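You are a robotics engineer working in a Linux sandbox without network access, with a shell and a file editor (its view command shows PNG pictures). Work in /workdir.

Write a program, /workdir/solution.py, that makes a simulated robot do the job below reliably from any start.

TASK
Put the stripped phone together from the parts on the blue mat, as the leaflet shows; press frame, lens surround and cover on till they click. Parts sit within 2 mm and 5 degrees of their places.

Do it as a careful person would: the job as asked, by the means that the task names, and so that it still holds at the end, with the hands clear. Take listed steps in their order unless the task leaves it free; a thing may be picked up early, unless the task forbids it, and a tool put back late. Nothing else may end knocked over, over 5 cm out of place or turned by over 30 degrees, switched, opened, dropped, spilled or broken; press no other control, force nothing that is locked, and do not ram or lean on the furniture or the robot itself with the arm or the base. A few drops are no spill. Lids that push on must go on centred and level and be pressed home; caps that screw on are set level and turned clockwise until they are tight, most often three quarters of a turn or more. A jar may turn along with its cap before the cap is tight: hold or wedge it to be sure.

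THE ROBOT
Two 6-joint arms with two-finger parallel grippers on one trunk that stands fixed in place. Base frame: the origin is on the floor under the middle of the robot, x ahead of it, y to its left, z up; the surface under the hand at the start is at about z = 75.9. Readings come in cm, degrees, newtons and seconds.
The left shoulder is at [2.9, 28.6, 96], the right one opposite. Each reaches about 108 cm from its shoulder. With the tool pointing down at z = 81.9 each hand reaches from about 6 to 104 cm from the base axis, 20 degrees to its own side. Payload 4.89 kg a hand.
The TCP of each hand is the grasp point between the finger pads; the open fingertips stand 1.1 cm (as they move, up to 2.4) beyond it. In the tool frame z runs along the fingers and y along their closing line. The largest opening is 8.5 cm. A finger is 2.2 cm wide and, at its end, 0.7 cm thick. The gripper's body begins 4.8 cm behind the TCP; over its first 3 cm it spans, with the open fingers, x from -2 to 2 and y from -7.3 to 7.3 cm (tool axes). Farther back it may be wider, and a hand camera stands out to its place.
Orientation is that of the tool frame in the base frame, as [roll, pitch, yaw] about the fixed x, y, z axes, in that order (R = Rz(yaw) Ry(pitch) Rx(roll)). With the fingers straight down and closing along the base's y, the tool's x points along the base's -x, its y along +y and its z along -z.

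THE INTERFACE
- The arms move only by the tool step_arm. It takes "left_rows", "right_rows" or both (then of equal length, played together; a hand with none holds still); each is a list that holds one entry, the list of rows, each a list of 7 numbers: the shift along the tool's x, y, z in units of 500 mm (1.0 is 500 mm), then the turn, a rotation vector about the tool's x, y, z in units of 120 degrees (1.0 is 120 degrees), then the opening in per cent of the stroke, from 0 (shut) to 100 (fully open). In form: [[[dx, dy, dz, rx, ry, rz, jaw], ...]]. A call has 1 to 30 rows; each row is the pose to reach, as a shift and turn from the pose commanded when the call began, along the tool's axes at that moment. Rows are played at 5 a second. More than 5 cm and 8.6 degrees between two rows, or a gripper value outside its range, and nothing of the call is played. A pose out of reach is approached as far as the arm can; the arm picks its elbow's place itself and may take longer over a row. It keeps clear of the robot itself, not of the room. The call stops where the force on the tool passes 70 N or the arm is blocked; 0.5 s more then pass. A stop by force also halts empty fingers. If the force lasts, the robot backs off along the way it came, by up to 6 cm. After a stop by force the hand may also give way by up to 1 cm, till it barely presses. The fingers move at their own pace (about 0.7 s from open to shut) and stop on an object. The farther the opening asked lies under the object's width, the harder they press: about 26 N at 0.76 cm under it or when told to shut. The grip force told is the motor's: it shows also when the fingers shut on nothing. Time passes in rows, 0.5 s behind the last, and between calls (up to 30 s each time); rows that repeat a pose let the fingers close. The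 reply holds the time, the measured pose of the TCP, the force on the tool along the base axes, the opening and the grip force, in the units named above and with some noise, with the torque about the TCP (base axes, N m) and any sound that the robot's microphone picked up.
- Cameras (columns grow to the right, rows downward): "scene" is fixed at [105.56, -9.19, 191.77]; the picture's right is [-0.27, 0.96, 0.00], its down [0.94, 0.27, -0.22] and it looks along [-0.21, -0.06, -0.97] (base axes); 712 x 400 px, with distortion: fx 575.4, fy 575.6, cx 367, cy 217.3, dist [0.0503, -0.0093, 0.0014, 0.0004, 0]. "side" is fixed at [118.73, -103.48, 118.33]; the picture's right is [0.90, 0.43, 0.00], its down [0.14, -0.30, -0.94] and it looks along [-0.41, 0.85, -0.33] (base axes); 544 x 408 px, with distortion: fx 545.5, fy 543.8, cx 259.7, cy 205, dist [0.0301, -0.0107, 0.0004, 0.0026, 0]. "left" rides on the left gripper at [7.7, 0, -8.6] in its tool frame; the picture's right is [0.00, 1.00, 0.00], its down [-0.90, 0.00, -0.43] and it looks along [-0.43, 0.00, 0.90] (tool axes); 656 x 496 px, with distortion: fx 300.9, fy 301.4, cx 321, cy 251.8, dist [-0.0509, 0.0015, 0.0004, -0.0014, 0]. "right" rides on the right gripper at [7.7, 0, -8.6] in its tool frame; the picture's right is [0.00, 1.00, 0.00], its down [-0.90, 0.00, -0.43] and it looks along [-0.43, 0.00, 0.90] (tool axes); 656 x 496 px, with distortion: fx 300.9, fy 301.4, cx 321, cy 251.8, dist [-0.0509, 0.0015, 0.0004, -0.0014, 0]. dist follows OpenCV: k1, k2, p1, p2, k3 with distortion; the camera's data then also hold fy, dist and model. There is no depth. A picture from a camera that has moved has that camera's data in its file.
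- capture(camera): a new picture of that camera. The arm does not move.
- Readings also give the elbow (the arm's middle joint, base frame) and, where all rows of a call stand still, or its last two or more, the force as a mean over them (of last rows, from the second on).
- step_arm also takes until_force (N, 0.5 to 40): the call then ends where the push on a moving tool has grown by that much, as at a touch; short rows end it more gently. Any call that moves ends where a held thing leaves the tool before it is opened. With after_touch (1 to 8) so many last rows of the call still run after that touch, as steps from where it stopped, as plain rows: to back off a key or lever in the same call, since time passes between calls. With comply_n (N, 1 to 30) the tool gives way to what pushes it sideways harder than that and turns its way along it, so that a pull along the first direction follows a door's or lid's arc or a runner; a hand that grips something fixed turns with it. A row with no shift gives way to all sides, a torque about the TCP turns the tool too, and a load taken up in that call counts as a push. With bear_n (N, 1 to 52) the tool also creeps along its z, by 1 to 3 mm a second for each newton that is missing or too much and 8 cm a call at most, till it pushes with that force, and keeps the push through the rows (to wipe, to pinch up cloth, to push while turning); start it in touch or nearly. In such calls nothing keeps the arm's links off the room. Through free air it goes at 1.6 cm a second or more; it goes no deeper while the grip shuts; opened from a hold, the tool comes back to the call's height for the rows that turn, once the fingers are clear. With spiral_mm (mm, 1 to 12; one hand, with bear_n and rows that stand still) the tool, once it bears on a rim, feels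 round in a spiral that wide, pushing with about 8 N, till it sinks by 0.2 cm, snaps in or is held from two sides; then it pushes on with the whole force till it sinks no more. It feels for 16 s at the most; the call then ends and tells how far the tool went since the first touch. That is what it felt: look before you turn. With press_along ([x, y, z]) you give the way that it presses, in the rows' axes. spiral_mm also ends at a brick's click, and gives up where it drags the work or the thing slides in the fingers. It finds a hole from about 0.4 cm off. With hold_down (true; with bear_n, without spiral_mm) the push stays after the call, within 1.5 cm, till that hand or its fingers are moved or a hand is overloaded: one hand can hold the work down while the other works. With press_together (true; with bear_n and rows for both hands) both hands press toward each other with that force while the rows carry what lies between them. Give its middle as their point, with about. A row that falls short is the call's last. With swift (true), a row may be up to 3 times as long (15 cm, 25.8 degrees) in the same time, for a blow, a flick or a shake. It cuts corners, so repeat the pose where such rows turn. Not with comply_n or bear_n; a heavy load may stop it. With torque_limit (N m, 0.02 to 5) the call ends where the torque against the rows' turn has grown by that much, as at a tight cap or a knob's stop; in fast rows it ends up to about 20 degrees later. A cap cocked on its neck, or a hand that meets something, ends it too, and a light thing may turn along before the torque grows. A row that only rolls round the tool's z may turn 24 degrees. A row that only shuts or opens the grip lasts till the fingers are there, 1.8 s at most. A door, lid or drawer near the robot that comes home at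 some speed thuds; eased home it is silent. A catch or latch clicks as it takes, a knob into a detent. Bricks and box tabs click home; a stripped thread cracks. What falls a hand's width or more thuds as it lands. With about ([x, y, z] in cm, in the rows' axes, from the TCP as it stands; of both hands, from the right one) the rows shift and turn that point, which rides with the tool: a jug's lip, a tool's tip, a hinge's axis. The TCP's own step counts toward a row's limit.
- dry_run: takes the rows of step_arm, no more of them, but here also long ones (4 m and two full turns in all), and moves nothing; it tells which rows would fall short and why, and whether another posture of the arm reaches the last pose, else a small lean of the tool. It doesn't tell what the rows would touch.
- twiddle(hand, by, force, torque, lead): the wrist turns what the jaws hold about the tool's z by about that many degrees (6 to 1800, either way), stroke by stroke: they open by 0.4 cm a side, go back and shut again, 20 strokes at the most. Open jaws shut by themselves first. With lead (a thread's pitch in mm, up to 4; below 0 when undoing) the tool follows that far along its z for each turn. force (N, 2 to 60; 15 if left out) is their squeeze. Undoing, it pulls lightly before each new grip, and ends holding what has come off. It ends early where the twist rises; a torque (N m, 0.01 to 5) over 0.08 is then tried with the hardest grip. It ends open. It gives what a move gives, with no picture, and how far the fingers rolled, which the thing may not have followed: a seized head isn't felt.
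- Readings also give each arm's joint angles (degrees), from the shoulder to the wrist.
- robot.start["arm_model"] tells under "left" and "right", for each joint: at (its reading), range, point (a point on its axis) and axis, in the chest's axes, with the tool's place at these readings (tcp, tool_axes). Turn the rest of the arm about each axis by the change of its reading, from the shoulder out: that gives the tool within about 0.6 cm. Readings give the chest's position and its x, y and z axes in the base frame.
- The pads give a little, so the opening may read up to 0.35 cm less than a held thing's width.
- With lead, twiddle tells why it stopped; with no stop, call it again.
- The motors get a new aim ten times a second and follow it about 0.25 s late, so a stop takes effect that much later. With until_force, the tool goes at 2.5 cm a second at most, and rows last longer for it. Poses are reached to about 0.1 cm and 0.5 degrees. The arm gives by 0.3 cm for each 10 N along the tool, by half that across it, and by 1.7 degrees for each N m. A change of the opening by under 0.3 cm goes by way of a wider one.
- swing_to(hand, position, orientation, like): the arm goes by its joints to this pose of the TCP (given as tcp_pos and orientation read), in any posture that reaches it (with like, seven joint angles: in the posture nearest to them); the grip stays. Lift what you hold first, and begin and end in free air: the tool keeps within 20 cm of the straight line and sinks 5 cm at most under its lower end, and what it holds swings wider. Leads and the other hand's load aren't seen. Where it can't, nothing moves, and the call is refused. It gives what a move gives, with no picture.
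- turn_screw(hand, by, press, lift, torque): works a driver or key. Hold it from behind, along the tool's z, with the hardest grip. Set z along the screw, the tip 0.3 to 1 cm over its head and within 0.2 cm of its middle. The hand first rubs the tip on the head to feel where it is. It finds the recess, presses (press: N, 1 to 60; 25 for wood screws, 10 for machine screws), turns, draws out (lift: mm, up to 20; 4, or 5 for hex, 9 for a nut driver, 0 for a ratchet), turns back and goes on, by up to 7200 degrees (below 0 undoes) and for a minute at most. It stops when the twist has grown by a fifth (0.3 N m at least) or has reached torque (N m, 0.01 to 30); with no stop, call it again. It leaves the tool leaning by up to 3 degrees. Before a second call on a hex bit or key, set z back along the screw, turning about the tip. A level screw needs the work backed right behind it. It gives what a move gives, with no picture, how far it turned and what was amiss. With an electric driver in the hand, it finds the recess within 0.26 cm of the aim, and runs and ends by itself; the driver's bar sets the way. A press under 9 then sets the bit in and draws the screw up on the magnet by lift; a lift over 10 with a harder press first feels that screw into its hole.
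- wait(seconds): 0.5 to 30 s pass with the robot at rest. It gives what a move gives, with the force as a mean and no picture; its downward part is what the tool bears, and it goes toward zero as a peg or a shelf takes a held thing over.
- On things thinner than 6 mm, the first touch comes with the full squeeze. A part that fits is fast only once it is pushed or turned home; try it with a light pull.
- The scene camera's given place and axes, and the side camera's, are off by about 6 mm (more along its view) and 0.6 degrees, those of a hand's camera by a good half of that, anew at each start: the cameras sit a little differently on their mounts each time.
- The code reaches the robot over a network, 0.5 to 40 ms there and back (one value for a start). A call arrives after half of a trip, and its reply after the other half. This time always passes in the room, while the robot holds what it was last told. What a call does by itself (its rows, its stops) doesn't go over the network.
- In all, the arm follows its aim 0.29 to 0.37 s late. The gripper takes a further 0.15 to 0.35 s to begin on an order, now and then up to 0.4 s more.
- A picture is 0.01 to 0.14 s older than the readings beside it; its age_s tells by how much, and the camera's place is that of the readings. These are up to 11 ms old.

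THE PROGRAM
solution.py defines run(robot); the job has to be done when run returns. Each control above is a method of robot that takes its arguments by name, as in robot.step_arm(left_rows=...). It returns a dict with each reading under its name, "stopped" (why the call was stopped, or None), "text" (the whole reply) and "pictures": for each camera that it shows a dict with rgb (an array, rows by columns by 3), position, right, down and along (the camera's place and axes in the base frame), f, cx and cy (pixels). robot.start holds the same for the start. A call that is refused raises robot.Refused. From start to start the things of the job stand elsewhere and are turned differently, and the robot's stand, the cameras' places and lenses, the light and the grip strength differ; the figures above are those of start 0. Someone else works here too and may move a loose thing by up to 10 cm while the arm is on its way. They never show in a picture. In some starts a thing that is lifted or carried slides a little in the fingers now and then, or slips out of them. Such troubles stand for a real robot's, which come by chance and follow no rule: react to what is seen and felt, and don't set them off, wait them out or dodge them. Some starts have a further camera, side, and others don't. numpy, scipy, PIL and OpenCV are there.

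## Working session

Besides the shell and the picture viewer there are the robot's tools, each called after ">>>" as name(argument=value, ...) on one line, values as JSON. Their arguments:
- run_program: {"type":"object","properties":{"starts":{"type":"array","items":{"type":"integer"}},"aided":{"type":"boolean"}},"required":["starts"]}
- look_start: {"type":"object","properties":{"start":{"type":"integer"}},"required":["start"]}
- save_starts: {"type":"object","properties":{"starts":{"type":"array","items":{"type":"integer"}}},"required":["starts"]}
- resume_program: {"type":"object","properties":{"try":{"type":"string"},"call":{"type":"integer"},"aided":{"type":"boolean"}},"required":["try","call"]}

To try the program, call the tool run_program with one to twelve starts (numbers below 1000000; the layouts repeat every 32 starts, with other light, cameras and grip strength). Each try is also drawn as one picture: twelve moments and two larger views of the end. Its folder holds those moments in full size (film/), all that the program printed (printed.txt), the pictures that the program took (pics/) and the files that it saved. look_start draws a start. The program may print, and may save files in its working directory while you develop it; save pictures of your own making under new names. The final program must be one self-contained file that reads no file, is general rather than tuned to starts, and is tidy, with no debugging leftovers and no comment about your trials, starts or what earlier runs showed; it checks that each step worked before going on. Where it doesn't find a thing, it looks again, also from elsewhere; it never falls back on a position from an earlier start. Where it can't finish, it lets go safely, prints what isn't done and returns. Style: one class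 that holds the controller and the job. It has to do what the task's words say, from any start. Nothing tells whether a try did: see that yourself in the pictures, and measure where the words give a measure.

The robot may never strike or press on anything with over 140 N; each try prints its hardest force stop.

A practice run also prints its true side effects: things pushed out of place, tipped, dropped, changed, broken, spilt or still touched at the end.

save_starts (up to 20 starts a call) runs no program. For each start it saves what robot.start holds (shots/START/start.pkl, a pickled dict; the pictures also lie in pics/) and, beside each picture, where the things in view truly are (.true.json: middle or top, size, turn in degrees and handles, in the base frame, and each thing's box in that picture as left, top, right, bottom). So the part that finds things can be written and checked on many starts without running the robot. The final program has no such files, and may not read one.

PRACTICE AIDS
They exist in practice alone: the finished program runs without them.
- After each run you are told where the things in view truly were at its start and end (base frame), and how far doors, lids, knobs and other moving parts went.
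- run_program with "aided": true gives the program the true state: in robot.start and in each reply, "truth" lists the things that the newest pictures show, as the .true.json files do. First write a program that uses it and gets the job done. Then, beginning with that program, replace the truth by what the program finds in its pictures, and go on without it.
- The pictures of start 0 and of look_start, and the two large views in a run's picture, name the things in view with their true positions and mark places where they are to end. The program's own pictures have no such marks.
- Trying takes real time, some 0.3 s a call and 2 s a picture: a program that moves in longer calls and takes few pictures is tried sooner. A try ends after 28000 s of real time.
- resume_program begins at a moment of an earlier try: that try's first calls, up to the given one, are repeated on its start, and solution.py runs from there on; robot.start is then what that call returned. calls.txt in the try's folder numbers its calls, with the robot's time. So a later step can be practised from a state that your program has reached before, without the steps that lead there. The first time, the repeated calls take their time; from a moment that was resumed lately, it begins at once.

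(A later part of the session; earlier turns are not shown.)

View /tmp/inner.png

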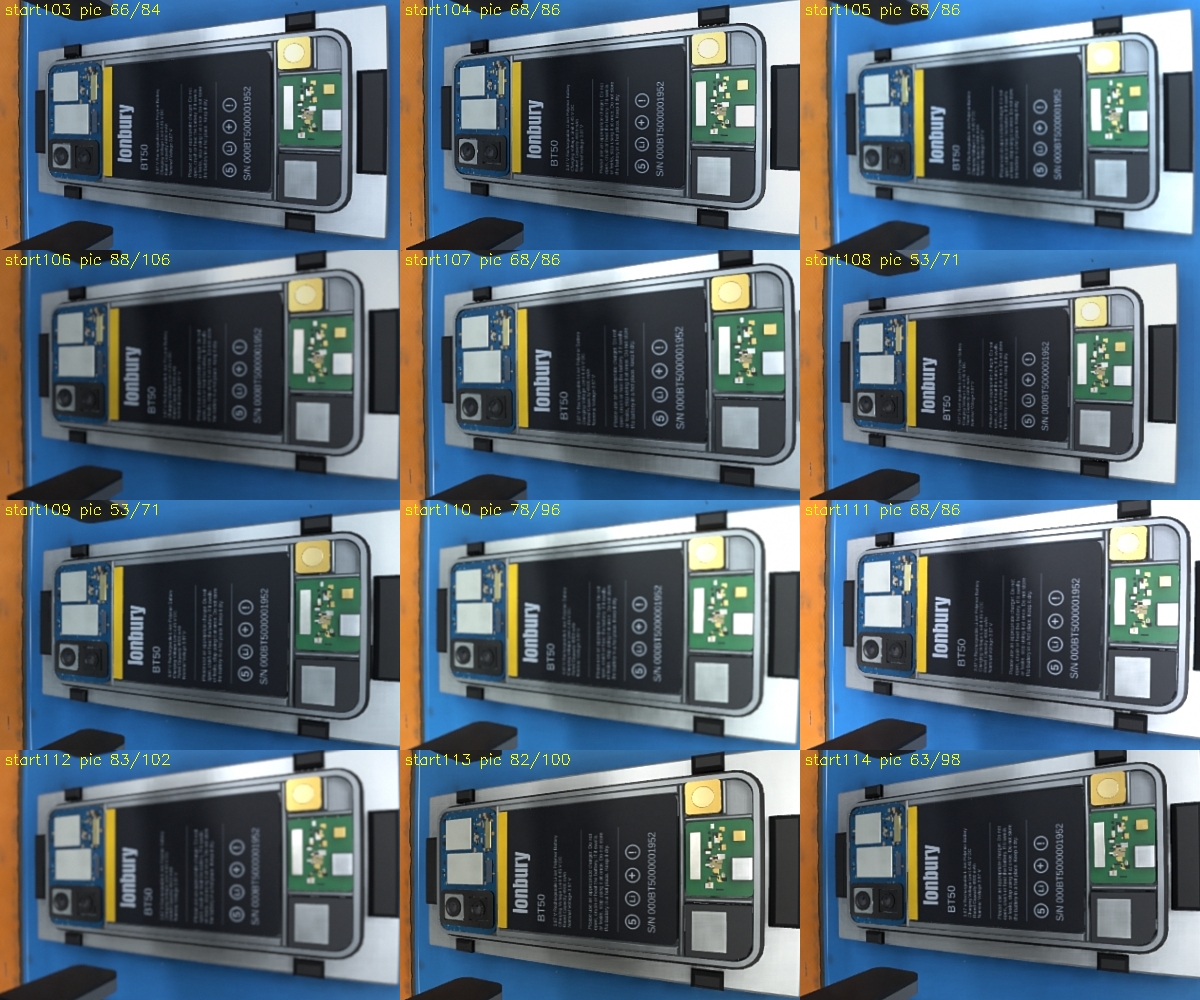

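View /tmp/c114.png

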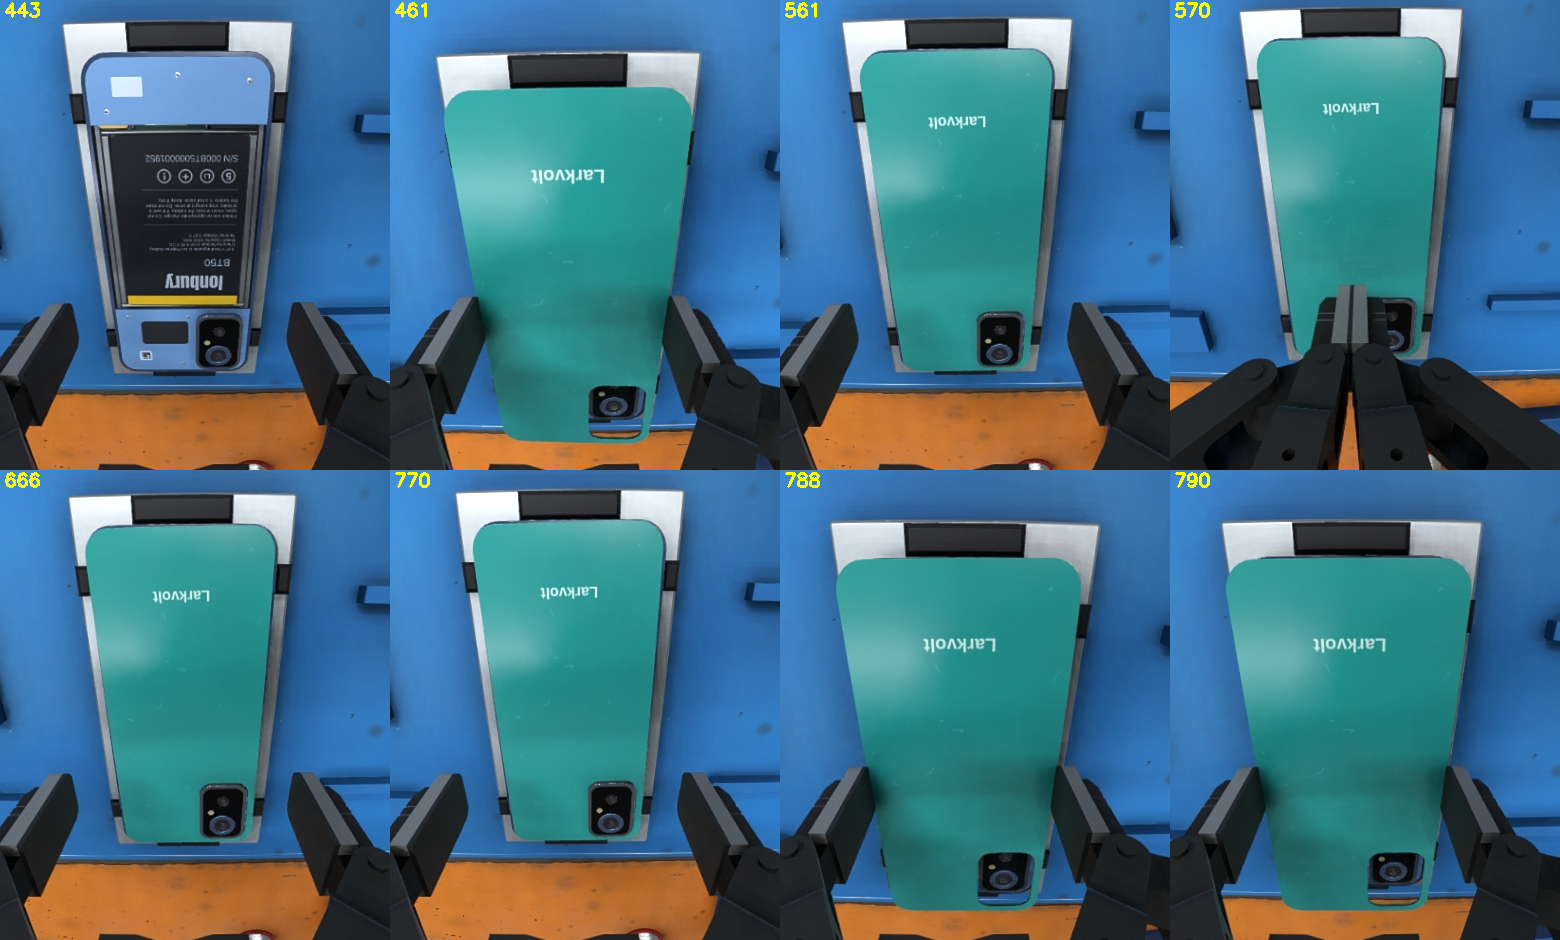

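```bash
cd /workdir && cmp solution.py dev/job_v12.py && echo same && wc solution.py && ls && ls tries 2>/dev/null | tail -15
```

```text
same
 1267  8597 69777 solution.py
dev
pics
runs
shots
solution.py
start0
```

```bash
cd /workdir && sed -n 1,420p solution.py
```

```text
"""Rebuilds the stripped phone on the blue mat with the left arm and its camera.

Lengths are in cm, angles in degrees, poses are 4 x 4 matrices in the base frame. In the frame of a
part, x points to the top end of the phone, y to its left, and the origin is the middle of its underside.
"""
from collections import namedtuple
from functools import lru_cache

import cv2
import numpy as np
from scipy import fft
from scipy.optimize import least_squares
from scipy.spatial.transform import Rotation

# A rounded rectangle at height z on a part: a flat "mark", the rim of a "hole" or the outline of a "body".
Shape = namedtuple("Shape", "kind x y half_x half_y radius z colour", defaults=(None,))
# base: the part that carries it; seat: its place there; rim: how high above the seat its pocket begins;
# tips: how high above its underside the fingertips grip; turns: how many ways round it looks the same;
# presses: the spots (x, y, z) where it is pushed home; clicks: whether it snaps in;
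# shine: by what factor it may look brighter or darker, as it catches the light; hollow: how deep, from below;
# back: how many of its shapes show from below too, if it can fall on its face and that can be seen.
Part = namedtuple("Part", "name shapes base seat rim tips turns presses clicks shine hollow back",
                  defaults=(None, None, 0.3, 0.0, 1, (), False, 1.2, 0.0, 0))
View = namedtuple("View", "rgb gain lens camera tool opening")

BLUE, SHADE, BLACK, DARK = (52, 122, 192), (30, 80, 140), (35, 36, 42), (62, 65, 74)
GREY, SILVER, GOLD, CREAM = (140, 148, 158), (195, 203, 210), (205, 180, 105), (190, 198, 165)

CHASSIS = Part("chassis", (
    Shape("mark", 0, 0, 7.96, 3.56, 0.8, 0.3, GREY),
    Shape("mark", -0.85, 0, 4.1, 2.8, 0.2, 0, DARK),
    Shape("mark", -0.85, -1.5, 3.52, 0.565, 0.15, 0, CREAM),
    Shape("mark", -0.85, 1.5, 3.52, 0.565, 0.15, 0, CREAM),
    Shape("mark", 5.7, -0.8, 1.3, 1.7, 0.2, 0, (200, 130, 70)),
    Shape("mark", 4.86, 2.0, 0.4, 0.4, 0.4, 0, BLACK),
    Shape("mark", 6.61, 2.0, 0.5, 0.5, 0.5, 0, BLACK),
    Shape("mark", -6.05, -2.69, 0.4, 0.4, 0.4, 0, DARK),
    Shape("mark", -6.5, 2.3, 0.8, 0.8, 0.2, 0, (85, 88, 98))))
BOARD = Part("logic board", (
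    Shape("body", 0, 0, 2.0, 3.335, 0.6, 0.2, (35, 85, 130)),
    Shape("mark", 0, 2.0, 1.9, 1.01, 0.3, 0.22, BLACK),
    Shape("hole", -0.87, 2.0, 0.64, 0.64, 0.03, 0.22, SHADE),
    Shape("hole", 0.88, 2.0, 0.745, 0.745, 0.03, 0.22, SHADE),
    Shape("mark", 0.54, -2.05, 0.95, 0.845, 0.03, 0.29, SILVER),
    Shape("mark", 0.09, -0.15, 1.3, 0.845, 0.03, 0.29, SILVER),
    Shape("mark", -1.57, -1.9, 0.2, 0.69, 0.03, 0.29, CREAM)),
    CHASSIS, (5.745, 0, 0), presses=((0, -0.15, 0.325),))
SMALL_CAMERA = Part("small camera", (
    Shape("body", 0, 0, 0.595, 0.595, 0.1, 0.32, BLACK),),
    BOARD, (-0.87, 2.0, 0), turns=4, presses=((-0.1, 0, 0.435),))
LARGE_CAMERA = Part("large camera", (
    Shape("body", 0, 0, 0.705, 0.705, 0.12, 0.34, (115, 125, 130)),
    Shape("mark", 0, 0, 0.555, 0.555, 0.555, 0.365, BLACK)),
    BOARD, (0.88, 2.0, 0), turns=4, presses=((0.15, 0, 0.42),), shine=2.0, back=1)
SOCKET = Part("socket board", (
    Shape("body", 0, 0, 1.145, 1.41, 0.15, 0.2, (45, 110, 70)),
    Shape("mark", -0.79, 0.4, 0.34, 0.41, 0.03, 0.355, SILVER),
    Shape("mark", 0.8, -0.1, 0.195, 0.9, 0.03, 0.33, SILVER),
    Shape("mark", -0.71, -0.8, 0.19, 0.19, 0.03, 0.32, GOLD)),
    CHASSIS, (-6.6, -0.375, 0), presses=((0, 0, 0.425),), back=1)
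MOTOR = Part("vibration motor", (
    Shape("body", 0, 0, 0.62, 0.62, 0.2, 0.37, GOLD),),
    CHASSIS, (-6.05, -2.69, 0), turns=4, presses=((0, 0, 0.385),), shine=1.6)
SPEAKER = Part("loudspeaker", (
    Shape("body", 0, 0, 1.145, 1.02, 0.1, 0.37, DARK),
    Shape("mark", 0.3, 0, 0.605, 0.75, 0.03, 0.39, SILVER)),
    CHASSIS, (-6.6, 2.32, 0), tips=0.03, presses=((0, 0, 0.415),), back=1)
BATTERY = Part("battery", (
    Shape("body", 0, 0, 4.28, 2.935, 0.2, 0.39, (48, 50, 58)),
    Shape("mark", 3.98, 0, 0.3, 2.92, 0.03, 0.395, (215, 185, 55))),
    CHASSIS, (-0.85, 0, 0), tips=-0.04, presses=((0, 0, 0.43),))
FRAME = Part("inner frame", (
    Shape("body", 0, 0, 8.2, 3.8, 1.0, 0.62, (55, 75, 115)),
    Shape("mark", 0, 0, 8.03, 3.63, 0.85, 0.625, (115, 155, 210)),
    Shape("hole", -1.0, 0, 4.595, 3.63, 0.03, 0.625, SHADE),
    Shape("hole", 5.745, 2.0, 1.735, 1.085, 0.05, 0.625, SHADE),
    Shape("mark", 5.2, -1.0, 0.8, 1.3, 0.2, 0.635, DARK),
    Shape("mark", -7.0, -1.98, 0.355, 0.61, 0.05, 0.635, (185, 205, 230))),
    CHASSIS, (0, 0, -0.07), rim=0.4, tips=0.05, presses=((5.2, -0.5, 0.66), (-6.7, 0, 0.66)), clicks=True, hollow=0.5)
SURROUND = Part("lens surround", (
    Shape("body", 0, 0, 1.95, 1.3, 0.6, 0.38, (105, 115, 135)),
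    Shape("mark", 0, 0, 1.75, 1.1, 0.45, 0.4, (25, 26, 30)),
    Shape("mark", 0.84, 0, 0.735, 0.735, 0.735, 0.435, (95, 125, 170)),
    Shape("mark", 0.84, 0, 0.5, 0.5, 0.5, 0.435, DARK),
    Shape("mark", -0.105, -0.645, 0.17, 0.17, 0.17, 0.4, SILVER)),
    FRAME, (5.745, 2.0, 0.52), rim=0.1, tips=0.06, presses=((0, 0, 0.47),), clicks=True, back=2)
COVER = Part("cover", (
    Shape("body", 0, 0, 8.12, 3.72, 1.0, 0.11, (40, 135, 125)),
    Shape("hole", 5.75, 2.0, 1.99, 1.335, 0.6, 0.11, SHADE)),
    FRAME, (0, 0, 0.62), rim=0.3, tips=-0.16, presses=((0, 0, 0.17), (-6, 0, 0.17), (5.5, -1.5, 0.17)), clicks=True)
LEAFLET = (BOARD, SMALL_CAMERA, LARGE_CAMERA, SOCKET, MOTOR, SPEAKER, BATTERY, FRAME, SURROUND, COVER)

# Heights against the floor of the chassis: the mat, and the pads on it that hold the parts.
MAT_LEVEL, PAD_LEVEL = -1.62, -0.82
MAT = Shape("body", 0, 0, 12.5, 30.0, 0, MAT_LEVEL)
# How far from the middle of the mat the hand may turn round with room to spare.
VIEW_HALF = 24.8
# As blocks: the fixture with its stops and the floor of the chassis; the ribs; the bars that carry the frame.
FIXTURE = Shape("body", 0, 0, 9.3, 4.7, 0, -0.24)
SOLID = (FIXTURE, Shape("body", 0, 0, 9.3, 1.8, 0, -0.01), Shape("body", 0, 0, 8.2, 3.8, 0, 0),
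         *(Shape("body", x, y, 0.65, 0.42, 0, 0.16) for x in (-6.1, 6.1) for y in (-4.2, 4.2)))
RIBS = tuple(Shape("body", x, y, half_x, half_y, 0, 0.3) for x, y, half_x, half_y in (
    (5.7, 0, 2.25, 3.56), (-6.55, 0, 1.4, 3.56), (0, 3.28, 7.9, 0.3), (0, -3.28, 7.9, 0.3)))
BARS = tuple(Shape("body", x, 0, 0.4, 4.4, 0, 0) for x in (-5.6, 5.6))
# The part of the bench that is searched for the chassis: its middle at the height of the fixture, and its half size.
WORK_CENTRE, WORK_REACH = (72.0, 15.0, 78.1), (25, 30)

STROKE = 8.5
FINGER_HALF, FINGER_THICK, FINGER_GAP = 1.1, 0.75, 0.4
# A finger is thicker from some way above its tip.
KNUCKLE_HEIGHT, KNUCKLE_THICK = 0.8, 1.7
# The arm's stiffness in N per cm, and the force in N of a light touch.
STIFFNESS, TOUCH = 22.0, 2.5
# How far from its due height a part may be felt and still be in.
FLUSH = 0.095
# The tilts from which a part stands against the fixture, and from which a short push may leave it on its edge.
STANDING, STEEP = 28, 45
SIDES = (0, 90, 180, 270)
DOWN = np.diag([-1.0, 1.0, -1.0, 1.0])
# How far a fit may take a pose: x, y, z, and the turns about them.
FIXED = (3e-3, 3e-3, 1e-3, 1e-3, 1e-3, 0.05)
SLIDING = (1.0, 1.0, 1e-3, 1e-3, 1e-3, 10.0)
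NUDGED = (0.02, 0.02, 1e-3, 1e-3, 1e-3, 1.0)
LEVEL = (1.0, 1.0, 1.0, 1e-3, 1e-3, 10.0)
FREE = (1.0, 1.0, 1.0, 10.0, 10.0, 10.0)


class PhoneRebuild:
    """The arm's controller, the vision and the job."""

    def __init__(self, robot):
        self.robot = robot
        self.reading = robot.start
        self.bias = np.zeros(3)
        self.bias_samples = []
        self.aim = self.tool()
        self.opening = STROKE
        self.mount = self.shift(7.68, 0, -8.58) @ self.turn(y=-25.47) @ self.turn(z=90)
        self.mount_fix = np.eye(4)
        self.mat = None
        self.poses = {}
        self.pads = []
        self.overview = []
        self.earlier = None
        self.done = []
        self.held = self.hold = None
        self.failed_grasps, self.shoved = [], []
        self.catches = 0
        self.fell = self.disturbed = False

    # ---- geometry

    @staticmethod
    def shift(x=0.0, y=0.0, z=0.0):
        pose = np.eye(4)
        pose[:3, 3] = x, y, z
        return pose

    @staticmethod
    def turn(x=0.0, y=0.0, z=0.0):
        pose = np.eye(4)
        pose[:3, :3] = Rotation.from_rotvec([x, y, z], degrees=True).as_matrix()
        return pose

    @classmethod
    def motion(cls, step):
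        return cls.shift(*step[:3]) @ cls.turn(*step[3:])

    @staticmethod
    def offset(pose, goal):
        """Shift and rotation vector from pose to goal, along the axes of pose."""
        change = np.linalg.inv(pose) @ goal
        return np.r_[change[:3, 3], Rotation.from_matrix(change[:3, :3]).as_rotvec(degrees=True)]

    @staticmethod
    def apply(pose, points):
        return np.asarray(points, float) @ pose[:3, :3].T + pose[:3, 3]

    @staticmethod
    def yaw(pose):
        return np.degrees(np.arctan2(pose[1, 0] - pose[0, 1], pose[0, 0] + pose[1, 1]))

    @staticmethod
    def tilt(pose):
        return np.degrees(np.arccos(min(1.0, abs(pose[2, 2]))))

    @classmethod
    def levelled(cls, pose, z=None):
        return cls.shift(pose[0, 3], pose[1, 3], pose[2, 3] if z is None else z) @ cls.turn(z=cls.yaw(pose))

    @staticmethod
    def fingertip(opening):
        """How far the fingertips stand beyond the TCP."""
        return float(np.sqrt(5.5 ** 2 - (opening / 2 - 0.66) ** 2) - 3.075)

    # ---- the arm

    def tool(self):
        pose = self.shift(*(np.array(self.reading["left_tcp_pos"]) + self.bias))
        pose[:3, :3] = Rotation.from_euler("xyz", self.reading["left_orientation"], degrees=True).as_matrix()
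        return pose

    def width(self):
        return self.reading["left_grip_width"]

    def force(self):
        return self.reading.get("left_mean force", self.reading["left_force"])

    def push(self):
        """The upward force on the tool."""
        return self.force()[2]

    def posture(self, pose):
        """For a pose of the tool: the arm's spare reach, its heading, its last joint, and the height of its wrist."""
        model = self.robot.start["arm_model"]["left"]
        points, axes = np.array(model["point"]), np.array(model["axis"])
        aside = abs((points[5] - points[0]) @ axes[1])
        links = sum(np.linalg.norm(np.cross(points[b] - points[a], axes[1])) for a, b in ((1, 3), (3, 4)))
        wrist_link = abs((points[6] - points[5]) @ axes[5])
        hand = abs((np.array(model["tcp"]) - points[5]) @ axes[6])
        shoulder = points[0] + self.robot.start["chest position"]
        wrist = self.apply(pose, (0, 0, -hand)) - shoulder
        heading = np.arctan2(wrist[1], wrist[0]) + np.arcsin(min(1.0, aside / np.hypot(*wrist[:2])))
        ahead = np.array([np.cos(heading), np.sin(heading), 0.0])
        link = np.cross((ahead[1], -ahead[0], 0.0), pose[:3, 2])
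        wrist -= wrist_link * link / np.linalg.norm(link)
        roll = np.arctan2(-link @ pose[:3, 1], -link @ pose[:3, 0])
        return links - np.hypot(wrist @ ahead, wrist[2]), np.degrees(heading), np.degrees(roll), (shoulder + wrist)[2]

    def allowed(self, pose):
        """Whether the arm reaches a pose, with wrist and camera clear of what stands on and beside the mat."""
        slack, _, roll, wrist = self.posture(pose)
        camera = self.apply(np.linalg.inv(self.mat) @ pose, self.mount[:3, 3])
        return (slack > 0.8 and abs(roll) < 171 and wrist > self.mat[2, 3] + 7.2
                and abs(camera[1]) < MAT.half_y + 1 and camera[2] > 4)

    def twist(self, pose):
        """The turn of the tool about its axis, counted within the range of the last joint, and its lean."""
        near = sum(self.posture(pose)[1:3])
        twist = (self.yaw(pose @ DOWN) - near + 180) % 360 - 180 + near
        return twist, Rotation.from_matrix((pose @ DOWN @ self.turn(z=-twist))[:3, :3]).as_rotvec(degrees=True)

    def line(self, start, goal, step):
        (twist0, lean0), (twist1, lean1) = self.twist(start), self.twist(goal)
        travel = goal[:3, 3] - start[:3, 3]
        angle = abs(twist1 - twist0) + np.linalg.norm(lean1 - lean0)
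        count = max(1, int(np.ceil(max(np.linalg.norm(travel) / step, angle / 7.5))))
        return [self.shift(*(start[:3, 3] + share * travel)) @ self.turn(*(lean0 + share * (lean1 - lean0)))
                @ self.turn(z=twist0 + share * (twist1 - twist0)) @ DOWN
                for share in np.arange(1, count + 1) / count]

    def go(self, *goals, opening=None, step=3.0, rest=1):
        """Moves through the goals in straight lines. Tells whether the arm got through unhindered."""
        if opening is not None:
            self.opening = float(np.clip(opening, 0, STROKE))
        path = [self.aim]
        for goal in goals:
            path += self.line(path[-1], goal, step)
        path = path[1:] + [path[-1]] * rest
        for first in range(0, len(path), 30):
            chunk = path[first:first + 30]
            rows = [[*(self.offset(self.aim, pose) / (50, 50, 50, 120, 120, 120)).tolist(),
                     100 * self.opening / STROKE] for pose in chunk]
            self.reading = self.robot.step_arm(left_rows=[rows])
            self.aim = chunk[-1]
            if not self.attend():
                self.aim = self.tool()
                return False
        return True

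    def listen(self, reply):
        heard = " ".join(line for line in reply["text"].splitlines() if "heard" in line)
        self.catches += heard.count("snap") + heard.count("click") - heard.count("pop")

    def attend(self):
        """Notes the sounds of a move and the loss of a held part. Tells whether all went as planned."""
        self.listen(self.reading)
        if self.held and self.reading["left_finger_force"] < 2:
            print(f"The {self.held.name} slipped out of the fingers; looking for it.")
            self.poses[self.held.name] = self.resting(self.held, self.tool() @ self.hold)
            self.held, self.fell = None, True
            return False
        short = "out of reach" in self.reading["text"] and np.abs(self.offset(self.aim, self.tool())[:3]).max() > 0.25
        return not self.reading["stopped"] and not short

    def grip(self, opening):
        return self.go(opening=opening, rest=3)

    @staticmethod
    def fingers(width, gap=0.0):
        """The lower corners of the fingers, about the middle between their tips, with z up along them."""
        return np.array([(x, sign * (width / 2 + y), z) for x in (-FINGER_HALF, 0, FINGER_HALF) for sign in (-1, 1)
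                         for y, z in ((0.1, 0), (gap + FINGER_THICK, 0), (gap + KNUCKLE_THICK, KNUCKLE_HEIGHT))])

    def travel(self, goal, opening=None):
        """Goes to the goal over all that stands on the mat. A part is carried slowly, and low lest it fall far."""
        step, room, floor = (2.0, 0.45, PAD_LEVEL + 0.3) if self.held else (3.0, 1.2, 0.5)
        points = (0, 0, self.fingertip(self.width() if self.held else 1.3)) - self.fingers(self.width())
        if self.held:
            points = np.vstack([points, self.apply(self.hold, self.footprint(self.held))])
        route, heights = [self.aim] + self.line(self.aim, goal, 0.9 * step), []
        for pose in route:
            lowest = self.apply(pose, points)
            ground = np.maximum(self.ground(lowest, self.held, 2.5), self.mat[2, 3] + floor)
            heights.append(pose[2, 3] + max(0.0, (ground + room - lowest[:, 2]).max()))
        heights = np.minimum(np.maximum.accumulate(heights), np.maximum.accumulate(heights[::-1])[::-1])
        route = [self.shift(z=height - pose[2, 3]) @ pose for height, pose in zip(heights, route)]
        if opening is not None and heights[0] > self.aim[2, 3] + 0.1 and not self.go(route[0], rest=0):
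            return False
        return self.go(*route, goal, opening=opening, step=step, rest=2)

    def settle(self, goal, across, along, tries=16):
        """The joints stick and slip, so the goal is approached anew till the reading is near enough."""
        trim = np.zeros(3)
        for attempt in range(tries):
            target = self.shift(*trim) @ goal
            if not self.go(*([self.shift(z=0.3) @ target] if attempt else []), target, step=0.4, rest=2):
                return False
            error = goal[:3, 3] - self.tool()[:3, 3]
            if self.push() > TOUCH / 2:
                error[2] = 0
            ease = 1 + max(0, attempt - 7) / 4
            if np.abs(error[:2]).max() < across * ease and abs(error[2]) < along * ease:
                break
            trim += 0.35 * error
        return True

    def feel(self, lowest, force):
        """Sinks in small steps till it meets about that force, at most to the lowest height. Tells if it met it."""
        while self.push() < 0.65 * force and self.aim[2, 3] > lowest + 0.01:
            step = min(0.06 + (force - self.push()) / STIFFNESS, self.aim[2, 3] - lowest)
            if not self.go(self.shift(z=-step) @ self.aim, step=0.4, rest=3):
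                break
        return self.push() >= 0.65 * force

    def tip_height(self):
        return self.tool()[2, 3] - self.fingertip(self.width())

    def ease_off(self):
        force = self.push()
        if force > TOUCH / 2:
            self.go(self.shift(z=force / STIFFNESS + 0.15) @ self.aim, step=0.05 + force / 100, rest=0)

    # ---- pictures

    def view_of(self, picture, on_hand):
        camera = self.shift(*picture["position"])
        left, _, right = np.linalg.svd(np.column_stack([picture[axis] for axis in ("right", "down", "along")]))
        camera[:3, :3] = left @ right
        lens = (picture["f"], picture.get("fy", picture["f"]), picture["cx"], picture["cy"],
                *picture.get("dist", np.zeros(5)))
        tool = camera @ np.linalg.inv(self.mount) if on_hand else None
        rgb = np.asarray(picture["rgb"], np.float32)
        return View(rgb, self.exposure(rgb), lens, camera, tool, self.width())

    def look(self):
        reply = self.robot.capture(camera="left")
        self.listen(reply)
        view = self.view_of(reply["pictures"]["left"], True)
        self.bias_samples.append(view.tool[:3, 3] - self.reading["left_tcp_pos"])
        bias = np.median(self.bias_samples[-7:], axis=0)
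        self.aim = self.shift(*(bias - self.bias)) @ self.aim
        self.bias = bias
        return view

    def leanings(self, point, twist, most):
        """Poses at a point, from upright to leaning back towards the arm, which then reaches farther."""
        heading = np.radians(self.posture(self.shift(*point) @ DOWN)[1])
        return [self.shift(*point) @ self.turn(lean * np.sin(heading), -lean * np.cos(heading)) @ self.turn(z=twist)
                for lean in range(0, most, 3)]

    def viewpoint(self, target, twist, distance):
        """A pose that shows a point ahead of the fingers, leaning only as far as the arm's reach demands."""
        poses = [pose @ self.shift(2, 0, max(distance, 5.5 + 3.2 * np.tan(np.radians(self.tilt(pose))))) @ DOWN
                 for pose in self.leanings(target, twist, 60)]
        return next(filter(self.allowed, poses), None)

    def eye(self, view):
        return view.camera if view.tool is None else view.camera @ self.mount_fix

    def project(self, view, points):
        eye = self.eye(view)
        local = (points - eye[:3, 3]) @ eye[:3, :3]
        depth = np.maximum(local[..., 2], 1e-3)
        x, y = np.clip(local[..., 0] / depth, -2, 2), np.clip(local[..., 1] / depth, -2, 2)
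        fx, fy, cx, cy, k1, k2, p1, p2, k3 = view.lens
        r2 = x * x + y * y
        gain = 1 + r2 * (k1 + r2 * (k2 + r2 * k3))
        return np.stack([fx * (x * gain + 2 * p1 * x * y + p2 * (r2 + 2 * x * x)) + cx,
                         fy * (y * gain + p1 * (r2 + 2 * y * y) + 2 * p2 * x * y) + cy], axis=-1)

    def visible(self, view, points):
        """Which points lie in the picture and not behind the gripper."""
        pixels = self.project(view, points)
        seen = ((pixels > 4) & (pixels < np.array(view.rgb.shape[1::-1]) - 5)).all(axis=-1)
        if view.tool is None:
            return seen
        to_tool = np.linalg.inv(view.tool)
        eye = self.apply(to_tool, self.eye(view)[:3, 3])
        ray = self.apply(to_tool, points) - eye
        for plane in (FINGER_HALF, 0.0, -FINGER_HALF):
            share = (plane - eye[0]) / np.minimum(ray[..., 0], -1e-6)
            aside = np.abs(eye[1] + share * ray[..., 1]) - view.opening / 2
            height = self.fingertip(view.opening) - eye[2] - share * ray[..., 2]
            outside = FINGER_THICK + 0.1 + np.interp(height, (0.7, 0.9, 2.5, 3.5), (0, 0.8, 1.2, 6))
            finger = (height > -0.08) & (aside > -0.06) & (aside < outside)
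            seen &= ~((share < 1.02) & (finger | (height > 4.4)))
        return seen

    # ---- finding parts

    @staticmethod
    @lru_cache
    def outline(part):
        """Points along the edges of a part: place, outward normal, and index of the shape."""
        spacing = np.clip(part.shapes[0].half_x / 14, 0.06, 0.2)
        rows = []
        for index, shape in enumerate(part.shapes):
            half = np.array([shape.half_x, shape.half_y])
            if shape.radius >= half.max():
```

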